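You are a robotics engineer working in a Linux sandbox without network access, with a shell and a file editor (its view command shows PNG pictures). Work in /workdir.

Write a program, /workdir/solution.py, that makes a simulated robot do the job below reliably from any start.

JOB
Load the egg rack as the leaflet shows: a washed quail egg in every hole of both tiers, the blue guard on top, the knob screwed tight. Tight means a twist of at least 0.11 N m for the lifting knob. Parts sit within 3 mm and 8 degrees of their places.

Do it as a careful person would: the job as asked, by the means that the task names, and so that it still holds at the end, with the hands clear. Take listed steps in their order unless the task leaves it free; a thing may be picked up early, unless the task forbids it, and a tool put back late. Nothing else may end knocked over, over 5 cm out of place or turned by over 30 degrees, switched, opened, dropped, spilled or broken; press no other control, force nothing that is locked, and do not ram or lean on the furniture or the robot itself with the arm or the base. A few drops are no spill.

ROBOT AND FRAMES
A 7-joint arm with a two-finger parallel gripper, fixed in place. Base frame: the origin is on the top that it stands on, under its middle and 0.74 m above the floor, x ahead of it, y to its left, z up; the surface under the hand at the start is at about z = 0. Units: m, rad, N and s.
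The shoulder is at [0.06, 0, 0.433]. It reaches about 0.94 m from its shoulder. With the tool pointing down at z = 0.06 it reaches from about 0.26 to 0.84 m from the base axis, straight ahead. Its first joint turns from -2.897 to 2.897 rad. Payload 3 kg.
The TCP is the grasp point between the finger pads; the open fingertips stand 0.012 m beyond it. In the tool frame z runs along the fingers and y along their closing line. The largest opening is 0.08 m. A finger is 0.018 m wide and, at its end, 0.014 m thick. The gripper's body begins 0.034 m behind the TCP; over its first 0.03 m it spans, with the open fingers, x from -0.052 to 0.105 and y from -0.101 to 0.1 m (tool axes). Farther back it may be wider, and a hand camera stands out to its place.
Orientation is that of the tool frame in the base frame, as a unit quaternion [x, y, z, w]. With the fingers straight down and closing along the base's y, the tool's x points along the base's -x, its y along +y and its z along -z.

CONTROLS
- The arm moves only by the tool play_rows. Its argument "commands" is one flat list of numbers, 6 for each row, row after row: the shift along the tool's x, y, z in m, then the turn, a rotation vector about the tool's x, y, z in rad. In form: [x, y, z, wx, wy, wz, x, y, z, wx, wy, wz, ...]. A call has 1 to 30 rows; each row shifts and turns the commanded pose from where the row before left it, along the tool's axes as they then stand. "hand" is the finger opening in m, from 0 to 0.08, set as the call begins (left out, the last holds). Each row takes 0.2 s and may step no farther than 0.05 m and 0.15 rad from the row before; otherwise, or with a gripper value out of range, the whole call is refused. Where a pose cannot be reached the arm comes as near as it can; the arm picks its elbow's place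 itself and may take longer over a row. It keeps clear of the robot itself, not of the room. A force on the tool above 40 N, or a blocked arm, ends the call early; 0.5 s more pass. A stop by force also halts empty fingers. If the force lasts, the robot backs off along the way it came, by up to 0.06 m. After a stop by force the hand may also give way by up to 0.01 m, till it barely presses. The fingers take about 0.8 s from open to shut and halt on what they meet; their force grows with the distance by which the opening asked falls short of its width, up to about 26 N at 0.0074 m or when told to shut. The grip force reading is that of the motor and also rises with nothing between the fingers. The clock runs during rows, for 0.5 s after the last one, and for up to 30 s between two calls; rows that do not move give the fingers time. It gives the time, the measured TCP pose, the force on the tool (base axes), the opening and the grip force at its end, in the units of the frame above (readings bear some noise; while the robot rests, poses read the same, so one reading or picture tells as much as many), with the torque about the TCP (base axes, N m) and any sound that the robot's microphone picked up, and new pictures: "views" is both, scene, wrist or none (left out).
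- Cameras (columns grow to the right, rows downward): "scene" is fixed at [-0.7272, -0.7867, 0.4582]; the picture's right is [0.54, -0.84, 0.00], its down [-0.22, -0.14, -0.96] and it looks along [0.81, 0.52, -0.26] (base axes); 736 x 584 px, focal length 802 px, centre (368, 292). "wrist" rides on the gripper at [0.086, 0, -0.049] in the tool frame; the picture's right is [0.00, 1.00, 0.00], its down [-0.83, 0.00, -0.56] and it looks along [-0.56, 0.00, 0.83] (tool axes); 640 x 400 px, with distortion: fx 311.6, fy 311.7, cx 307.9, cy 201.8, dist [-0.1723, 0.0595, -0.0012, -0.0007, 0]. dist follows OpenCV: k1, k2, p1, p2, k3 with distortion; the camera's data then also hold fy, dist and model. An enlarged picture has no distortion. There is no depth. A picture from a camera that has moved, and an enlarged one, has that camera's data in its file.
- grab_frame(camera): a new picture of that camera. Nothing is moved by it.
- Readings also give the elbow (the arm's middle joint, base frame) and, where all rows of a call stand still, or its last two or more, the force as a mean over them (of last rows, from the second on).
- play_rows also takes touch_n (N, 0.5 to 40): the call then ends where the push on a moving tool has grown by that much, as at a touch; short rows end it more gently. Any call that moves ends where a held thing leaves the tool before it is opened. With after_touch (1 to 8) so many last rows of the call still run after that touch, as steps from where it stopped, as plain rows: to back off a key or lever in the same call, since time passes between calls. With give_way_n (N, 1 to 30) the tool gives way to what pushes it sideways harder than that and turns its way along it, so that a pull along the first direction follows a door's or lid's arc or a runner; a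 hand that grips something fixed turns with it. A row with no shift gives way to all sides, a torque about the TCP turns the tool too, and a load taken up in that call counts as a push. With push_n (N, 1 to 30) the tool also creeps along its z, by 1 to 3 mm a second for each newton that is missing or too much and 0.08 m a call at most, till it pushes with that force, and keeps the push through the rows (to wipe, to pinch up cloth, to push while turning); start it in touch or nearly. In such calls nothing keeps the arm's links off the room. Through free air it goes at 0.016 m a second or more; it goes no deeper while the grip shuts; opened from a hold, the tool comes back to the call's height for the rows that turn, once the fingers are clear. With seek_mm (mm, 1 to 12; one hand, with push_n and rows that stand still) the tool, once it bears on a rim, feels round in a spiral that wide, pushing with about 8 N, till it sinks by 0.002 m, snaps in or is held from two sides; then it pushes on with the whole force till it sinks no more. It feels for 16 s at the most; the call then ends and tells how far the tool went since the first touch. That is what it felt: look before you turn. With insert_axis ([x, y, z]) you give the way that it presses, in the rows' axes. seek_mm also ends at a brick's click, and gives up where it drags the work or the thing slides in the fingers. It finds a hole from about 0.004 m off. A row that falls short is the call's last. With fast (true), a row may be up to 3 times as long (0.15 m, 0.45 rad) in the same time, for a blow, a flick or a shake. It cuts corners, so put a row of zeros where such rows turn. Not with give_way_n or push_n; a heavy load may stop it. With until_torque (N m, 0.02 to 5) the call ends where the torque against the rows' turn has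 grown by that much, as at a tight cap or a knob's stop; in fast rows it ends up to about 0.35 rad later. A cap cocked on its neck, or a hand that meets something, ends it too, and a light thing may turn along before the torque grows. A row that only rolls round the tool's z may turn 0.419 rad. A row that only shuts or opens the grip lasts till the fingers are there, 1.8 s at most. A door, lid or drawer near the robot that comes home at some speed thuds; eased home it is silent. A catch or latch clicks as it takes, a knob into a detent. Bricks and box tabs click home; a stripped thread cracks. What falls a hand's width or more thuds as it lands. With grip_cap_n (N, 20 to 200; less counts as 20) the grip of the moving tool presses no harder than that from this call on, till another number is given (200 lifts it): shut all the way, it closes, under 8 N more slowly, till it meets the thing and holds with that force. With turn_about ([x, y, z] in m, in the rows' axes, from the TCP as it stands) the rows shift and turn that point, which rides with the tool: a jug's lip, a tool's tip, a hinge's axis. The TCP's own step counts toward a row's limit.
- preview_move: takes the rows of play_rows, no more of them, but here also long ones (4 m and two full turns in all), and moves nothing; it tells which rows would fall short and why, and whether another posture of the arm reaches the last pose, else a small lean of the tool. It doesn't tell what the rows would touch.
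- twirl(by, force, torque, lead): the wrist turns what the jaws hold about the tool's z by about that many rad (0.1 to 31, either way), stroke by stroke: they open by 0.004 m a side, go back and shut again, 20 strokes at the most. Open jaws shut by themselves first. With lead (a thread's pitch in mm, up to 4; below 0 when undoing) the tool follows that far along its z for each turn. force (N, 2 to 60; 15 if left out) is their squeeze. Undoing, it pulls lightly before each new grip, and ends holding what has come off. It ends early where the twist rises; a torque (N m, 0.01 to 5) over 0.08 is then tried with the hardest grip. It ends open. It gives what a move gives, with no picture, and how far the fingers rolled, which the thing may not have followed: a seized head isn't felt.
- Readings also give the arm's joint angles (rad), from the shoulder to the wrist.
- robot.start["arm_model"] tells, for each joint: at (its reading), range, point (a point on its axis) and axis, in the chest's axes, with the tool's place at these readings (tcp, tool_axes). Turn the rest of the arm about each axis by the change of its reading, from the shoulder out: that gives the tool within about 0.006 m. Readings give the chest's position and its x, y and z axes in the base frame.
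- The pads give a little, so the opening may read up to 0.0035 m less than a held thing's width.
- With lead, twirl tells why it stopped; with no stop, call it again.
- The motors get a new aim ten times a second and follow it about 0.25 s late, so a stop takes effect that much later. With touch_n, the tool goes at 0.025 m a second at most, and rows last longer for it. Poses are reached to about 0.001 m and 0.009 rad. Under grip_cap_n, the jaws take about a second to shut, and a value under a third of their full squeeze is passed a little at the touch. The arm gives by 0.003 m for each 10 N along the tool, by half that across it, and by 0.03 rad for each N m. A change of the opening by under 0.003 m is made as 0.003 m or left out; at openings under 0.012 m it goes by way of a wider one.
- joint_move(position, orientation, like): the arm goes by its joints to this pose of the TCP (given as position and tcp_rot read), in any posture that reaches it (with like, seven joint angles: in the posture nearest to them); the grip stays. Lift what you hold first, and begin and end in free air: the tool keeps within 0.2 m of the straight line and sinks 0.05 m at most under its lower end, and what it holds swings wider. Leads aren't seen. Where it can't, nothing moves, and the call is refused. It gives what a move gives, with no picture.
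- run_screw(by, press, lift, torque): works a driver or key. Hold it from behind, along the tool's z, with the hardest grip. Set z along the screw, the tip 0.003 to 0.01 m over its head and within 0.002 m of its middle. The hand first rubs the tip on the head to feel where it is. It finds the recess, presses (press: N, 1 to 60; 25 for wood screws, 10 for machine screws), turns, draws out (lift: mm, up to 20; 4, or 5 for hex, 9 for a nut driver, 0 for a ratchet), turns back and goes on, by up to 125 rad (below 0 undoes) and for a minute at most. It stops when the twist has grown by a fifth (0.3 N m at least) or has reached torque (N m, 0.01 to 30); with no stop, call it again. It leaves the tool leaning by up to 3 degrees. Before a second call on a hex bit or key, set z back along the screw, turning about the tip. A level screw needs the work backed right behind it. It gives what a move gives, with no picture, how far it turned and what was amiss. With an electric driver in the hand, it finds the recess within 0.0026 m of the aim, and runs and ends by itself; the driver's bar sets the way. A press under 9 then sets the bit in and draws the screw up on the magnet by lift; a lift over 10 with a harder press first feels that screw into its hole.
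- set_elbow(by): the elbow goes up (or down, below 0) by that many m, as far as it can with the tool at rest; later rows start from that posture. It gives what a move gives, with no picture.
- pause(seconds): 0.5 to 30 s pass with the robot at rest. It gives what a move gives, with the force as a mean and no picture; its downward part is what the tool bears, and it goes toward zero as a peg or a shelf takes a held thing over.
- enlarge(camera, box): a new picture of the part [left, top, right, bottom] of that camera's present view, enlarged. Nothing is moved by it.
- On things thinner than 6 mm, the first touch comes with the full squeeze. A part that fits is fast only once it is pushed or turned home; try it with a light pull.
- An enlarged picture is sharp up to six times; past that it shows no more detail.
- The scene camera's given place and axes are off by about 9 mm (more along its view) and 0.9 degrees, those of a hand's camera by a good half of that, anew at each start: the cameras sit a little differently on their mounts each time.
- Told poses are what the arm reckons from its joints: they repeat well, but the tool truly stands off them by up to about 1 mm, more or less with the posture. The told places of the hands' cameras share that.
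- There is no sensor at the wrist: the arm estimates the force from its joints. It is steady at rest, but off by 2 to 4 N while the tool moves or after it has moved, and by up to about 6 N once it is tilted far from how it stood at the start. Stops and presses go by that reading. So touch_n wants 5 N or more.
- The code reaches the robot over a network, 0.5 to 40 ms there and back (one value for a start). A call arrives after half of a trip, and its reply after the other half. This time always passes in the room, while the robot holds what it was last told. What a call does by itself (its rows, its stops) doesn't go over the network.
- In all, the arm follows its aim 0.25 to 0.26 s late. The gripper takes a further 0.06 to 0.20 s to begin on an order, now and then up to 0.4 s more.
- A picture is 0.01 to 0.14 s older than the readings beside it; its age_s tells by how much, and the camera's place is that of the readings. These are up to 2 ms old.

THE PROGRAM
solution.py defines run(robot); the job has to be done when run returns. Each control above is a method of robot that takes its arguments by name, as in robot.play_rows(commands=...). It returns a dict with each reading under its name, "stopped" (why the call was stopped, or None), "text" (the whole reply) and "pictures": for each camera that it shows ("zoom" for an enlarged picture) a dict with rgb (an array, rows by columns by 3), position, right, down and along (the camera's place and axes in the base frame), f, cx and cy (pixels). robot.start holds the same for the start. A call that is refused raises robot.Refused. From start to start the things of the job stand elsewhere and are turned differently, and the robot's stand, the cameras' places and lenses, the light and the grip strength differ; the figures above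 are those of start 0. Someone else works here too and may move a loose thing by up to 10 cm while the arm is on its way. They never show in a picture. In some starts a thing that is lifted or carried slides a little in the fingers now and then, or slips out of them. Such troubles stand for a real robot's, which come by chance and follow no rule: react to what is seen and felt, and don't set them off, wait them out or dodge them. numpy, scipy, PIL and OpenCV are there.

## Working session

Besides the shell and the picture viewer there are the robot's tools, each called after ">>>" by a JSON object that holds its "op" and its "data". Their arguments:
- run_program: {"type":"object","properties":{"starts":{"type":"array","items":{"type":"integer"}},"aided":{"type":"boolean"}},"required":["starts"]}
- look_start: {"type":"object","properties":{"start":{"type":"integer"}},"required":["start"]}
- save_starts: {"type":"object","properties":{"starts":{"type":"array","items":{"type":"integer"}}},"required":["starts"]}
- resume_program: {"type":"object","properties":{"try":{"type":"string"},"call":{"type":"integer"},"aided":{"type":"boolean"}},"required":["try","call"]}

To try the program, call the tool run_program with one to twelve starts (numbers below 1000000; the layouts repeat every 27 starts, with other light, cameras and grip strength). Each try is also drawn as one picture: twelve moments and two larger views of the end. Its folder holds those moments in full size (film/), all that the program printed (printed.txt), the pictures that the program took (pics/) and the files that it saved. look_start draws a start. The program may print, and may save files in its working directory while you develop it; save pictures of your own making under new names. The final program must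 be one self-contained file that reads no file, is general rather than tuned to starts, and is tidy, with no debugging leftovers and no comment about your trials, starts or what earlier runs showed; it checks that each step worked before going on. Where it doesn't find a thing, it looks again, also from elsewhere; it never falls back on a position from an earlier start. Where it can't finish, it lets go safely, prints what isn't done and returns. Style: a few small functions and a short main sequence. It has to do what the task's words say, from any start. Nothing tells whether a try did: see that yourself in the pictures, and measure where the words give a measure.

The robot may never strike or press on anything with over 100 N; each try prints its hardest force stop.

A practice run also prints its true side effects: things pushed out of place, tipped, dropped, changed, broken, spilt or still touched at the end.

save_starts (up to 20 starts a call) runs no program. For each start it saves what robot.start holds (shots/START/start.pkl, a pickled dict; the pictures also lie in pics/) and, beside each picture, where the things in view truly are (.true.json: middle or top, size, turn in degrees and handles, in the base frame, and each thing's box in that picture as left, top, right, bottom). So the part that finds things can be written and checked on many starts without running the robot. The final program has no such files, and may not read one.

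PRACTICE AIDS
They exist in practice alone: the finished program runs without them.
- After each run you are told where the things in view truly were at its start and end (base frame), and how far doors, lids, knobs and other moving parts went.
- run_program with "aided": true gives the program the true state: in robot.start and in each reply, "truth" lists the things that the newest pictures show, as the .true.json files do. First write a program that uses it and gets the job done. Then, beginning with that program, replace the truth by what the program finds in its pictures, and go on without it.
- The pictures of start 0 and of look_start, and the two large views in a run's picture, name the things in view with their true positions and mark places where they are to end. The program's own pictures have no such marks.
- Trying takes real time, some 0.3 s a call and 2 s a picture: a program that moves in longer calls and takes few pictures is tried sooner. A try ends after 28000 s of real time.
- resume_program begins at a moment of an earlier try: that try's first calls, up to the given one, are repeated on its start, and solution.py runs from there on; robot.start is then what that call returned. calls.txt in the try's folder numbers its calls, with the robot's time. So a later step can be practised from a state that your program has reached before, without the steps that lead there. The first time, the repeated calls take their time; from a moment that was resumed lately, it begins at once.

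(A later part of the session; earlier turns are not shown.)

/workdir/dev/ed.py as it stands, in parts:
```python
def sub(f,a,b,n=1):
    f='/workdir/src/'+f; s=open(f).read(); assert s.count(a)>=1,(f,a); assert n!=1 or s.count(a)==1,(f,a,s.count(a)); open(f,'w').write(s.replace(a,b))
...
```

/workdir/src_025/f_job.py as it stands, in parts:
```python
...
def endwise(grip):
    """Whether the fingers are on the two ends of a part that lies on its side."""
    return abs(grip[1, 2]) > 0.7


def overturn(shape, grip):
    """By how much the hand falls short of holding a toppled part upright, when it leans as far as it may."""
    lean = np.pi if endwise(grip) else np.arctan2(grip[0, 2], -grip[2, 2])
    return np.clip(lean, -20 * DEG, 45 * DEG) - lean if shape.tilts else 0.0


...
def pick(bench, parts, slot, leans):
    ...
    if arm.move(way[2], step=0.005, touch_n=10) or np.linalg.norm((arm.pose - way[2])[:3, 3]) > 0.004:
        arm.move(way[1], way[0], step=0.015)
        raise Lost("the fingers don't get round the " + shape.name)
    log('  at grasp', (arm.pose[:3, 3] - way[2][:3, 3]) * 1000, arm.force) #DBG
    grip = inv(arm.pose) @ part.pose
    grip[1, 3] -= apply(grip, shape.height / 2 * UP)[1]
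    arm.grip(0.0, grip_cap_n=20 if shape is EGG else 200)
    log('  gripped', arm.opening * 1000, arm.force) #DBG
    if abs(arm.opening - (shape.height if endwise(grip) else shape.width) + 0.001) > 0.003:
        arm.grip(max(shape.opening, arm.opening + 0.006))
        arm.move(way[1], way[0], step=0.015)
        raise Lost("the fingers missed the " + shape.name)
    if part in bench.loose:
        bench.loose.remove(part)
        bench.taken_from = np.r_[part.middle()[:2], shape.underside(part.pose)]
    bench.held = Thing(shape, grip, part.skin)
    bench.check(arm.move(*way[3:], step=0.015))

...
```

```bash
cd /workdir && cat src/e_cell.py src/z_debug.py; cat build.sh
```

```text
# ---------------------------------------------------------------- knowing where things are

WORK_MIDDLE, WORK_SPAN = np.array([0.38, 0.05]), 0.62
RAYS_PAST_DISC = np.array([(0, -0.45, 1), (0.6, -0.4, 1), (-0.6, -0.4, 1)])     # in the camera's axes


def find(shape, views, middle, span, cell=0.002, count=1, besides=(), yaws=None, taken=()):
    taken = [*taken] + [(thing.pose[:2, 3], 0.07 if thing.shape.period else 0.02) for thing in besides]
    poses = search(shape, views, middle, span, cell, count, yaws, taken)
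    if len(poses) < count:
        raise Lost("can't find the " + shape.name)
    return [Thing(shape, pose) for pose in poses]


class Bench:
    """The robot, with what it knows of the things round it."""

    def __init__(self, robot):
        self.robot, self.arm = robot, Arm(robot)
        picture = robot.start["pictures"]["wrist"]
        axes = Rotation.from_matrix(np.column_stack([picture[k] for k in ("right", "down", "along")]))
        self.mount = inv(self.arm.pose) @ frame(picture["position"], axes.as_rotvec())      # the camera on the tool
        self.lens = View(picture, self.arm.pose, self.arm.opening, self.mount)
        self.wanted = [GUARD, TIER, TIER, SPACER, KNOB] + [EGG] * 12
        self.scenery = []                       # the tray, the egg board, the leaflet and the wall
        self.loose, self.stocked = [], False
        self.rack, self.mounted = None, []      # the poses of mounted parts are in the rack's frame
        self.held = None                        # and that of a held part in the tool's
        self.taken_from, self.post_yaw = None, 0.0
        self.attempt = 0                        # later attempts at a step leave more of its way to chance

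    def planner(self, opening=None, without=None):
        things = [thing for thing in [self.rack, *self.loose, *self.scenery] if thing and thing is not without]
        load = self.held and self.held.bulk()
        return Planner(self.arm, things, opening or self.arm.opening, load, 0.3 * min(self.attempt, 5))

    def aside(self, most):
        """An angle by which later attempts look from elsewhere."""
        return CHANCE.uniform(-most, most) * (self.attempt > 0)

    def travel(self, posture):
        route = self.planner().route(posture)
        if not route:
            self.check(self.arm.rise())
            route = self.planner().route(posture)
        if not route:
            raise Trouble("there is no clear way for the arm")
        for joints in route:
            self.check(self.arm.swing(joints))

    def check(self, stopped):
        if stopped:
            raise Trouble("the arm was stopped: " + stopped)

    def picture(self, thing=None, margin=0.0, masked=True):
        """A view from where the hand is: the whole one, or enlarged round a thing."""
        self.arm.rest()
        if thing is None:
            picture = self.robot.grab_frame(camera="wrist")["pictures"]["wrist"]
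        else:
            camera = self.arm.pose @ self.mount
            points = apply(thing.pose, thing.shape.outline(apply(inv(thing.pose), camera[:3, 3]))[:, 0])
            pixels = self.lens.pixels(points[:, None] + polar(margin, YAWS[::4]), camera).reshape(-1, 2)
            size = np.array(self.lens.free.shape[::-1])
            low, high = np.clip(pixels.min(0) - 6, 0, size - size // 6), np.clip(pixels.max(0) + 6, 0, size)
            box = np.r_[low, np.maximum(high, low + size // 6)].astype(int).tolist()
            picture = self.robot.enlarge(camera="wrist", box=box)["pictures"]["zoom"]
        view = View(picture, self.arm.pose, self.arm.opening, self.mount)
        if self.held and masked:
            bulk = self.held.bulk()
            view.hide(apply(self.arm.pose, bulk[:, None, :3] + (bulk[:, 3, None, None] + 0.002)
                            * np.vstack([np.eye(3), -np.eye(3)])).reshape(-1, 3))
        keep(view, picture, self) #DBG
        return view

    def face(self, point, distances, turns, ray=(0, 0, 1)):
        """Go where the camera has the point on a ray, with the tool turned in one of these ways."""
        rays = RAYS_PAST_DISC if self.held and self.held.shape.period else np.array([ray])
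        spots = [apply(self.mount, distance * ray / np.linalg.norm(ray)) for distance in distances for ray in rays]
        tools = np.array([shifted(turn, point - apply(turn, spot)) for spot in spots for turn in turns])
        costs, postures = self.planner().rate(tools[:, None])
        costs += 0.1 * np.repeat(np.arange(len(spots)), len(turns))
        costs[tools[:, 2, 3] < (TRAVEL_HEIGHT if self.held else 0)] = np.inf
        if np.isfinite(costs.min()):
            self.travel(postures[costs.argmin()])
        return np.isfinite(costs.min())

    def views_round(self, thing, height, stations):
        """Enlarged views of a thing, each from about one station: bearing, lean (degrees) and distance."""
        point = apply(thing.pose, height * UP)
        outward = np.arctan2(*(point[:2] - SHOULDER)[::-1]) + self.aside(25) * DEG
        for bearing, lean, distance in stations:
            turns = [attitude(outward + (bearing + off) * DEG, (lean + more) * DEG)
                     for off in (-25, 0, 25) for more in (-8, 8)]
            if self.face(point, (distance, distance + 0.05, distance + 0.1), turns):
                yield self.picture(thing, 0.012)

    def fan(self):
        """Views of the whole top, from high above."""
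        self.check(self.arm.move(shifted(self.arm.pose, (0.42 - self.arm.pose[2, 3]) * UP)))
        for azimuth in (np.array([80, 40, 0, -40, -80]) + self.aside(20)) * DEG * np.copysign(1, self.arm.pose[1, 3]):
            goal = shifted(attitude(azimuth, 15 * DEG), polar(0.33, azimuth, 0.5) + np.r_[SHOULDER, 0])
            self.travel(self.arm.inverse(goal[None], np.array([[azimuth, 0, 0, 2.2, 0, 1.2, 0]]), 20)[0][0])
            yield self.picture()

    def overview(self, point):
        """A whole view from above a point."""
        outward = np.arctan2(*(point[:2] - SHOULDER)[::-1]) + self.aside(40) * DEG
        turns = [attitude(outward + off * DEG, lean * DEG) for off in (-25, 0, 25) for lean in (8, 20)]
        self.face(np.r_[point[:2], 0.02], (0.44, 0.52), turns, (0, -0.18, 1))
        return self.picture()

    def look_down(self, point):
        """Hold the camera right over a point."""
        outward = np.arctan2(*(point[:2] - SHOULDER)[::-1]) + self.aside(40) * DEG
        self.face(point, (0.24, 0.29), [attitude(outward + off * DEG, 34 * DEG) for off in (-30, 0, 30)])

    def get_bearings(self):
        """Find the rack, the tray and the leaflet, and check the camera's mount by views of one tier."""
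        views = list(self.fan())
        guard, = find(GUARD, views, WORK_MIDDLE, WORK_SPAN, 0.003)
        tiers = find(TIER, views, guard.pose[:2, 3], 0.3, count=2, besides=[guard])
        self.rack, = find(rack_shape([]), views, guard.pose[:2, 3], 0.4, besides=[guard, *tiers], yaws=[0])
        between = (tiers[0].pose[:3, 3] + tiers[1].pose[:3, 3]) / 2
        tray, = find(TRAY, views, between, 0.16, 0.004, yaws=np.arange(0, np.pi, 2 * DEG))
        if apply(inv(tray.pose), between)[0] > 0:
            tray.pose = tray.pose @ frame(turn=np.pi * UP)
        middle, span = self.rack.pose[:3, 3], 0.25 + 0.04 * self.attempt
        yaws = yaw_of(tray.pose) + np.arange(-24, 25, 2) * DEG
        leaflet, = find(LEAFLET, views, middle + 0.25 * tray.pose[:3, 0], span - 0.03, 0.005, yaws=yaws)
        board, = find(BOARD, views, middle + 0.8 * (middle - tray.pose[:3, 3]), span, 0.004, yaws=yaws)
        wall = Thing(WALL, upright(leaflet.pose[:2, 3], 0.0, yaw_of(board.pose)))
        self.scenery, self.loose = [tray, board, leaflet, wall], [guard, *tiers]
        self.refit_scenery(views)
        tiers.sort(key=lambda thing: abs(np.linalg.norm(thing.pose[:2, 3] - SHOULDER) - 0.45))
        tier = tiers[self.attempt % 2]
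        close = list(self.views_round(tier, 0.003, ((-90, 40, 0.17), (-40, 0, 0.25), (0, 40, 0.28),
                                                    (40, 0, 0.18), (90, 40, 0.19), (170, 5, 0.19))))
        self.mount = self.mount @ mount_error_from(tier, close, views)
        for view in views:
            view.camera = view.tool @ self.mount
        self.refit_scenery(views)
        self.spot_rack(views)

    def spot_rack(self, views):
        rack, discs = self.rack, [thing for thing in self.loose if thing.shape.period]
        rack.pose = find(rack.shape, views, rack.pose[:3, 3], 0.14, besides=discs, yaws=[yaw_of(rack.pose)])[0].pose

    def refit_scenery(self, views):
        for thing in self.scenery[:3]:
            thing.pose, match = fit(thing.shape, thing.pose, views, windows=(0.02, 0.012, 0.008, 0.005))
            log('scenery', thing.shape.name, thing.pose, match) #DBG
            mark(views, thing) #DBG

    def take_stock(self):
        """Find all the parts that are still to go on. What is missing from the tray is sought all round it."""
        tray, board, _, wall = (thing.pose for thing in self.scenery)
        views = [self.overview(pose[:3, 3]) for pose in (tray, self.rack.pose, board)]
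        barred, found = [(apply(wall, (20, 0, 0))[:2], 20), (STAND.mean(0), 0.22)], []
        for shape, count in Counter(self.wanted).items():
            besides = [thing for thing in [self.rack, *found] if not (shape.tilts and thing.shape.period)]
            if shape is EGG:
                found += find(shape, views, board[:3, 3], 0.2, count=count, besides=besides)
                continue
            try:
                found += find(shape, views, tray[:3, 3], 0.2, count=count, besides=besides, taken=barred)
            except Lost:
                views += self.fan()
                found += find(shape, views, tray[:3, 3], 0.45, count=count, besides=besides, taken=barred)
        for thing in (thing for thing in found if thing.shape is not EGG):
            thing.pose[2, 3] = self.ground(thing, found)
            thing.pose = fit(thing.shape, thing.pose, views, windows=(0.007, 0.005, 0.004, 0.003))[0]
        self.loose, self.stocked = found, True
        for thing in found: #DBG
            log('stock', thing.shape.name, thing.pose) #DBG
            mark(views, thing) #DBG

    def ground(self, part, others):
        """The height of what a part lies on: the top, the tray, or a disc."""
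        on_tray = np.all(abs(apply(inv(self.scenery[0].pose), part.pose[:3, 3])[:2]) < TRAY_SIZE / 2)
        on_disc = any(disc.shape.period and 0 < apart(disc.pose, part.pose) < disc.shape.radius for disc in others)
        return TRAY_TOP * on_tray + DISC_TOP * on_disc

    def measure_rack(self):
        """Find the rack, and measure its place and the turn of its hexagon from several sides."""
        rack = self.rack
        self.spot_rack([self.overview(rack.pose[:3, 3])])
        stations = [(bearing, 0, 0.17) for bearing in (-70, 0, 70, 125, -125, 180)]
        views = list(islice(self.views_round(rack, 0.1, stations), 3))
        if len(views) < 2:
            raise Trouble("can't get a view of the rack")
        pose = fit(rack.shape, find(rack.shape, views, rack.pose[:3, 3], 0.02, 0.001,
                                    yaws=[yaw_of(rack.pose)])[0].pose, views)[0]
        pose = scan(rack.shape, [pose @ frame(turn=yaw * UP) for yaw in np.arange(-30, 30) * DEG], views, 0.0001)
        rack.pose, match = fit(rack.shape, pose, views, windows=(0.0007, 0.0005, 0.0003, 0.0003))
        log('post', rack.pose, match) #DBG
        mark(views, rack) #DBG
        if match < FAIR_MATCH:
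            raise Trouble("can't make out the rack's post")
        self.post_yaw = yaw_of(rack.pose)

    def sight(self, thing):
        """Measure a thing that stands in front of the camera. Gives how far it is from where it was thought."""
        view, shape, was = self.picture(thing, 0.025), thing.shape, thing.middle()
        spot, guesses = np.r_[was[:2], shape.underside(thing.pose)], [thing.pose]
        for pose in search(shape, [view], was, 0.014, 0.001, 1, [yaw_of(thing.pose)] if thing is self.rack else None):
            spot[:2], turn = pose[:2, 3], wrapped(yaw_of(pose) - yaw_of(thing.pose), shape.period or 1e-9)
            guesses.append(nudged(thing.pose, np.r_[spot[:2] - was[:2], 0, turn * UP]))
        ways = LEVEL[:2] if thing is self.rack and not self.mounted else LEVEL
        pose, match = best_of(fit(shape, scan(shape, round_about(guess, 0.006), [view], 0.0005), [view], ways)
                              for guess in guesses)
        if shape.tilts:
            pose, match = best_of([(pose, match + 0.05), any_way_up(shape, spot, view)])
        elif shape in (TIER, GUARD) and match < 0.75:
            pose, match = best_of([(pose, match + 0.05), propped_up(shape, pose, view)])
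        log('sight', shape.name, pose, 'match', match, 'moved', apart(pose, thing.pose) * 1000) #DBG
        mark([view], Thing(shape, pose)) #DBG
        if match < (0.6 if shape.tilts else FAIR_MATCH):
            return np.inf
        followed = follow_speckles(thing.skin, view, pose) if thing.skin else None
        thing.pose = pose if followed is None else followed
        if shape is EGG and not thing.skin:
            thing.skin = speckles(view, pose)
        return np.linalg.norm(thing.middle() - was)

    def measure_held(self):
        """See how the part lies in the fingers: it may have slid along the pads, or swung round them."""
        shape, guess = self.held.shape, self.arm.pose @ self.held.pose
        view = self.picture(Thing(shape, guess), 0.014, masked=False)
        along, across = view.tool[:3, [0, 2]].T, view.tool[:3, 1]
        ways = np.vstack([np.c_[0.003 * along, 0 * along], np.r_[0, 0, 0, 0.02 * across]])
        ways = ANY_WAY if shape.period else ways[:2] if shape is EGG else ways
        near = scan(shape, round_about(guess, 0.004, along), [view], 0.0003)
        far = scan(shape, [shifted(view.tool @ frame(PAD, (0, swing * DEG, 0)) @ frame(-PAD) @ self.held.pose,
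                                   slide * UP + drift * np.cross(across, UP))
                           for swing in ([0] if shape is EGG else range(-18, 19, 3))
                           for slide in np.arange(-0.016, 0.004, 0.0015)
                           for drift in np.arange(-0.008, 0.009, 0.002)], [view], 0.0005)
        near, far = fit(shape, near, [view], ways, FINE[2:]), fit(shape, far, [view], ways)
        pose, match = near if near[1] > far[1] - 0.02 else far
        log('  fits', near[1], far[1]) #DBG
        change = inv(view.tool) @ pose @ inv(self.held.pose) #DBG
        log('held', shape.name, 'shift', (pose[:3, 3] - guess[:3, 3]) * 1000, 'turn', Rotation.from_matrix(change[:3, :3]).as_rotvec() / DEG, 'match', match, 'width', self.arm.opening * 1000) #DBG
        mark([view], Thing(shape, pose)) #DBG
        if match < FAIR_MATCH:
            raise Trouble("can't make out the " + shape.name + " in the hand")
        self.held.pose = inv(view.tool) @ pose

    def in_slot(self, slot):
        return next((part for part in self.mounted if np.linalg.norm(part.pose[:3, 3] - slot) < 0.01), None)

    def mount_part(self, part):
        self.wanted.remove(part.shape)
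        if part.shape.period:
            self.rack.pose = upright(self.rack.pose[:2, 3], 0.0, self.post_yaw)
        self.mounted.append(Thing(part.shape, inv(self.rack.pose) @ part.pose, part.skin))
        self.rack.shape = rack_shape(self.mounted)

    def unmount(self, part):
        self.wanted.append(part.shape)
        self.mounted.remove(part)
        self.rack.shape = rack_shape(self.mounted)

    def inspect(self, part):
        """The pose in which the camera finds a mounted part, from here or from elsewhere; None if it doesn't."""
        thing = Thing(part.shape, self.rack.pose @ part.pose)
        others = self.views_round(thing, 0.0, [(bearing, 22, 0.2) for bearing in (0, -90, 90)])
        for view in chain([self.picture(thing, 0.01)], others):
            pose, match = fit(thing.shape, scan(thing.shape, round_about(thing.pose, 0.003), [view], 0.0005), [view])
            log('placed', part.shape.name, (pose - thing.pose)[:3, 3] * 1000, match) #DBG
            mark([view], Thing(part.shape, pose)) #DBG
            if match > FAIR_MATCH and apart(pose, thing.pose) < 0.005:
                pose = follow_speckles(part.skin, view, pose) if part.skin else pose
                if pose is not None:
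                    return pose


import pickle, time, traceback
KEPT, STATE, T0 = [], {}, time.time()
def fmt(x):
    if isinstance(x, np.ndarray) and x.shape == (4, 4):
        return '(%.1f %.1f %.1f y%.1f t%.1f)' % (*x[:3, 3] * 1000, yaw_of(x) / DEG, tilt_of(x) / DEG)
    if isinstance(x, np.ndarray): return '[' + ' '.join('%.2f' % v for v in x.ravel()) + ']'
    return '%.2f' % x if isinstance(x, float) else str(x)
LINES = []
def log(*a):
    LINES.append('%3d ' % STATE.get('calls', 0) + ' '.join(map(fmt, a)))
def keep(view, picture, bench):
    view.index = len(KEPT)
    KEPT.append(dict(picture=dict(picture, rgb=cv2.imencode('.png', picture['rgb'])[1]), tool=view.tool, opening=bench.arm.opening, mount=bench.mount,
                     free=cv2.imencode('.png', view.free)[1], marks=[], call=STATE.get('calls', 0), mounted=[(t.shape.name, t.pose) for t in bench.mounted],
                     held=bench.held and (bench.held.shape.name, bench.held.pose.copy()), truth=STATE.get('truth')))
    STATE['bench'] = bench
def mark(views, thing):
    for v in views: KEPT[v.index]['marks'].append((thing.shape.name, thing.pose.copy()))
    LINES[-1] += ' pic ' + ','.join(str(v.index) for v in views)
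class Spy:
    def __init__(s, robot): s.r, s.start, s.Refused = robot, robot.start, robot.Refused
    def __getattr__(s, name):
        def call(**k):
            STATE['calls'] = STATE.get('calls', 0) + 1
            try: reply = getattr(s.r, name)(**k)
            except s.r.Refused as e:
                log('REFUSED', name, str(e)); raise
            if reply.get('truth'): STATE['truth'] = reply['truth']
            extra = [l for l in reply['text'].split('\n') if l.split(':')[0] not in ('time', 'position', 'tcp_rot', 'wrist_force', 'ft_torque', 'grip_width', 'gripper_force', 'joint angles', 'elbow', 'chest position', 'chest axes', "joints allow a turn about the tool's z of", 'taken', 'every row is in reach', 'mean force') and name not in ('enlarge', 'pause') and not l.startswith('truth')]
            if reply['stopped'] or extra: log('NOTE', name, str(extra or reply['stopped']).replace('the force on the tool changed by as much as was asked', 'touch').split('; the commanded')[0], np.array(reply.get('position', [0])) * 1000)
            if name == 'joint_move' and abs(np.array(reply['joint angles']) - k['like']).max() > 0.25: log('POSTURE', np.array(k['like']), np.array(reply['joint angles']))
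            STATE['time'] = reply.get('time', STATE.get('time'))
            return reply
        return call
real_run = run
def run(robot):
    try: real_run(Spy(robot))
    except Exception:
        log(traceback.format_exc()); print(traceback.format_exc()[-120:])
    b = STATE.get('bench')
    open('log.txt', 'w').write('\n'.join(LINES) + '\n')
    pickle.dump(dict(kept=KEPT, start={k: v for k, v in robot.start.items()}), open('kept.pkl', 'wb'))
    print('mounted', b and len(b.mounted), 'real %.0f s, cpu %.0f s' % (time.time() - T0, time.process_time()))
#!/bin/bash
# build.sh [final]
cd /workdir
if [ "$1" = final ]; then cat src/[a-f]_*.py | grep -v '#DBG$' > solution.py; else cat src/[a-f]_*.py src/z_debug.py > solution.py; fi
python3 -c "import ast;ast.parse(open('solution.py').read())"; wc -l solution.py
```

```bash
cd /workdir && cat > /tmp/e1.py <<'EOF'
exec(open('/workdir/dev/ed.py').read())
sub('f_job.py', """    if abs(arm.opening - (shape.height if endwise(grip) else shape.width) + 0.001) > 0.003:
""", """    width, leeway = (shape.height + 0.001, 0.005) if endwise(grip) else (shape.width - 0.001, 0.003)
    if abs(arm.opening - width) > leeway:
""")
EOF
python3 /tmp/e1.py && grep -n "dropped = " -A3 src/f_job.py && ./build.sh && python3 dev/mock.py 021_start29 | tail -5
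```

```text
374:    dropped = bench.held and abs(arm.opening - bench.held.shape.width + 0.001) > 0.006
375-    if dropped:
376-        bench.held = None
377-    if dropped or isinstance(trouble, Lost):
1616 solution.py
    room (321.5 129.5 0.0 y0.0 t0.0) [34.47 6.08 0.00] 0.20 [0.72 0.52 -0.05 2.34 -0.27 1.05 -0.14]
The rack is loaded and its knob is tight.
021_start29 calls 570 24s t0.8/45 e1.4/10 e1.4/20 e1.0/10 e0.9/10 e0.9/10 e1.5/10 s2.1/15 t0.5/45 e1.9/10 e1.9/20 e1.5/20 e1.5/10 e1.3/10 e2.4/20 g1.1/0 k0.8/0
```

```bash
cd /workdir && cat > /tmp/e2.py <<'EOF'
exec(open('/workdir/dev/ed.py').read())
sub('f_job.py', """    width, leeway = (shape.height + 0.001, 0.005) if endwise(grip) else (shape.width - 0.001, 0.003)
    if abs(arm.opening - width) > leeway:
""", """    if misfit(shape, grip, arm.opening) > 0.003:
""")
sub('f_job.py', """    dropped = bench.held and abs(arm.opening - bench.held.shape.width + 0.001) > 0.006
""", """    dropped = bench.held and misfit(bench.held.shape, bench.held.pose, arm.opening) > 0.006
""")
sub('f_job.py', """def overturn(shape, grip):
""", """def misfit(shape, grip, opening):
    \"\"\"How far the fingers' opening is from what it would read with the part between them.\"\"\"
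    return abs(opening - shape.height - 0.001) - 0.002 if endwise(grip) else abs(opening - shape.width + 0.001)


def overturn(shape, grip):
""")
EOF
python3 /tmp/e2.py && ./build.sh && python3 dev/mock.py 021_start29 | tail -2
```

```text
1620 solution.py
The rack is loaded and its knob is tight.
021_start29 calls 570 24s t0.8/45 e1.4/10 e1.4/20 e1.0/10 e0.9/10 e0.9/10 e1.5/10 s2.1/15 t0.5/45 e1.9/10 e1.9/20 e1.5/20 e1.5/10 e1.3/10 e2.4/20 g1.1/0 k0.8/0
```

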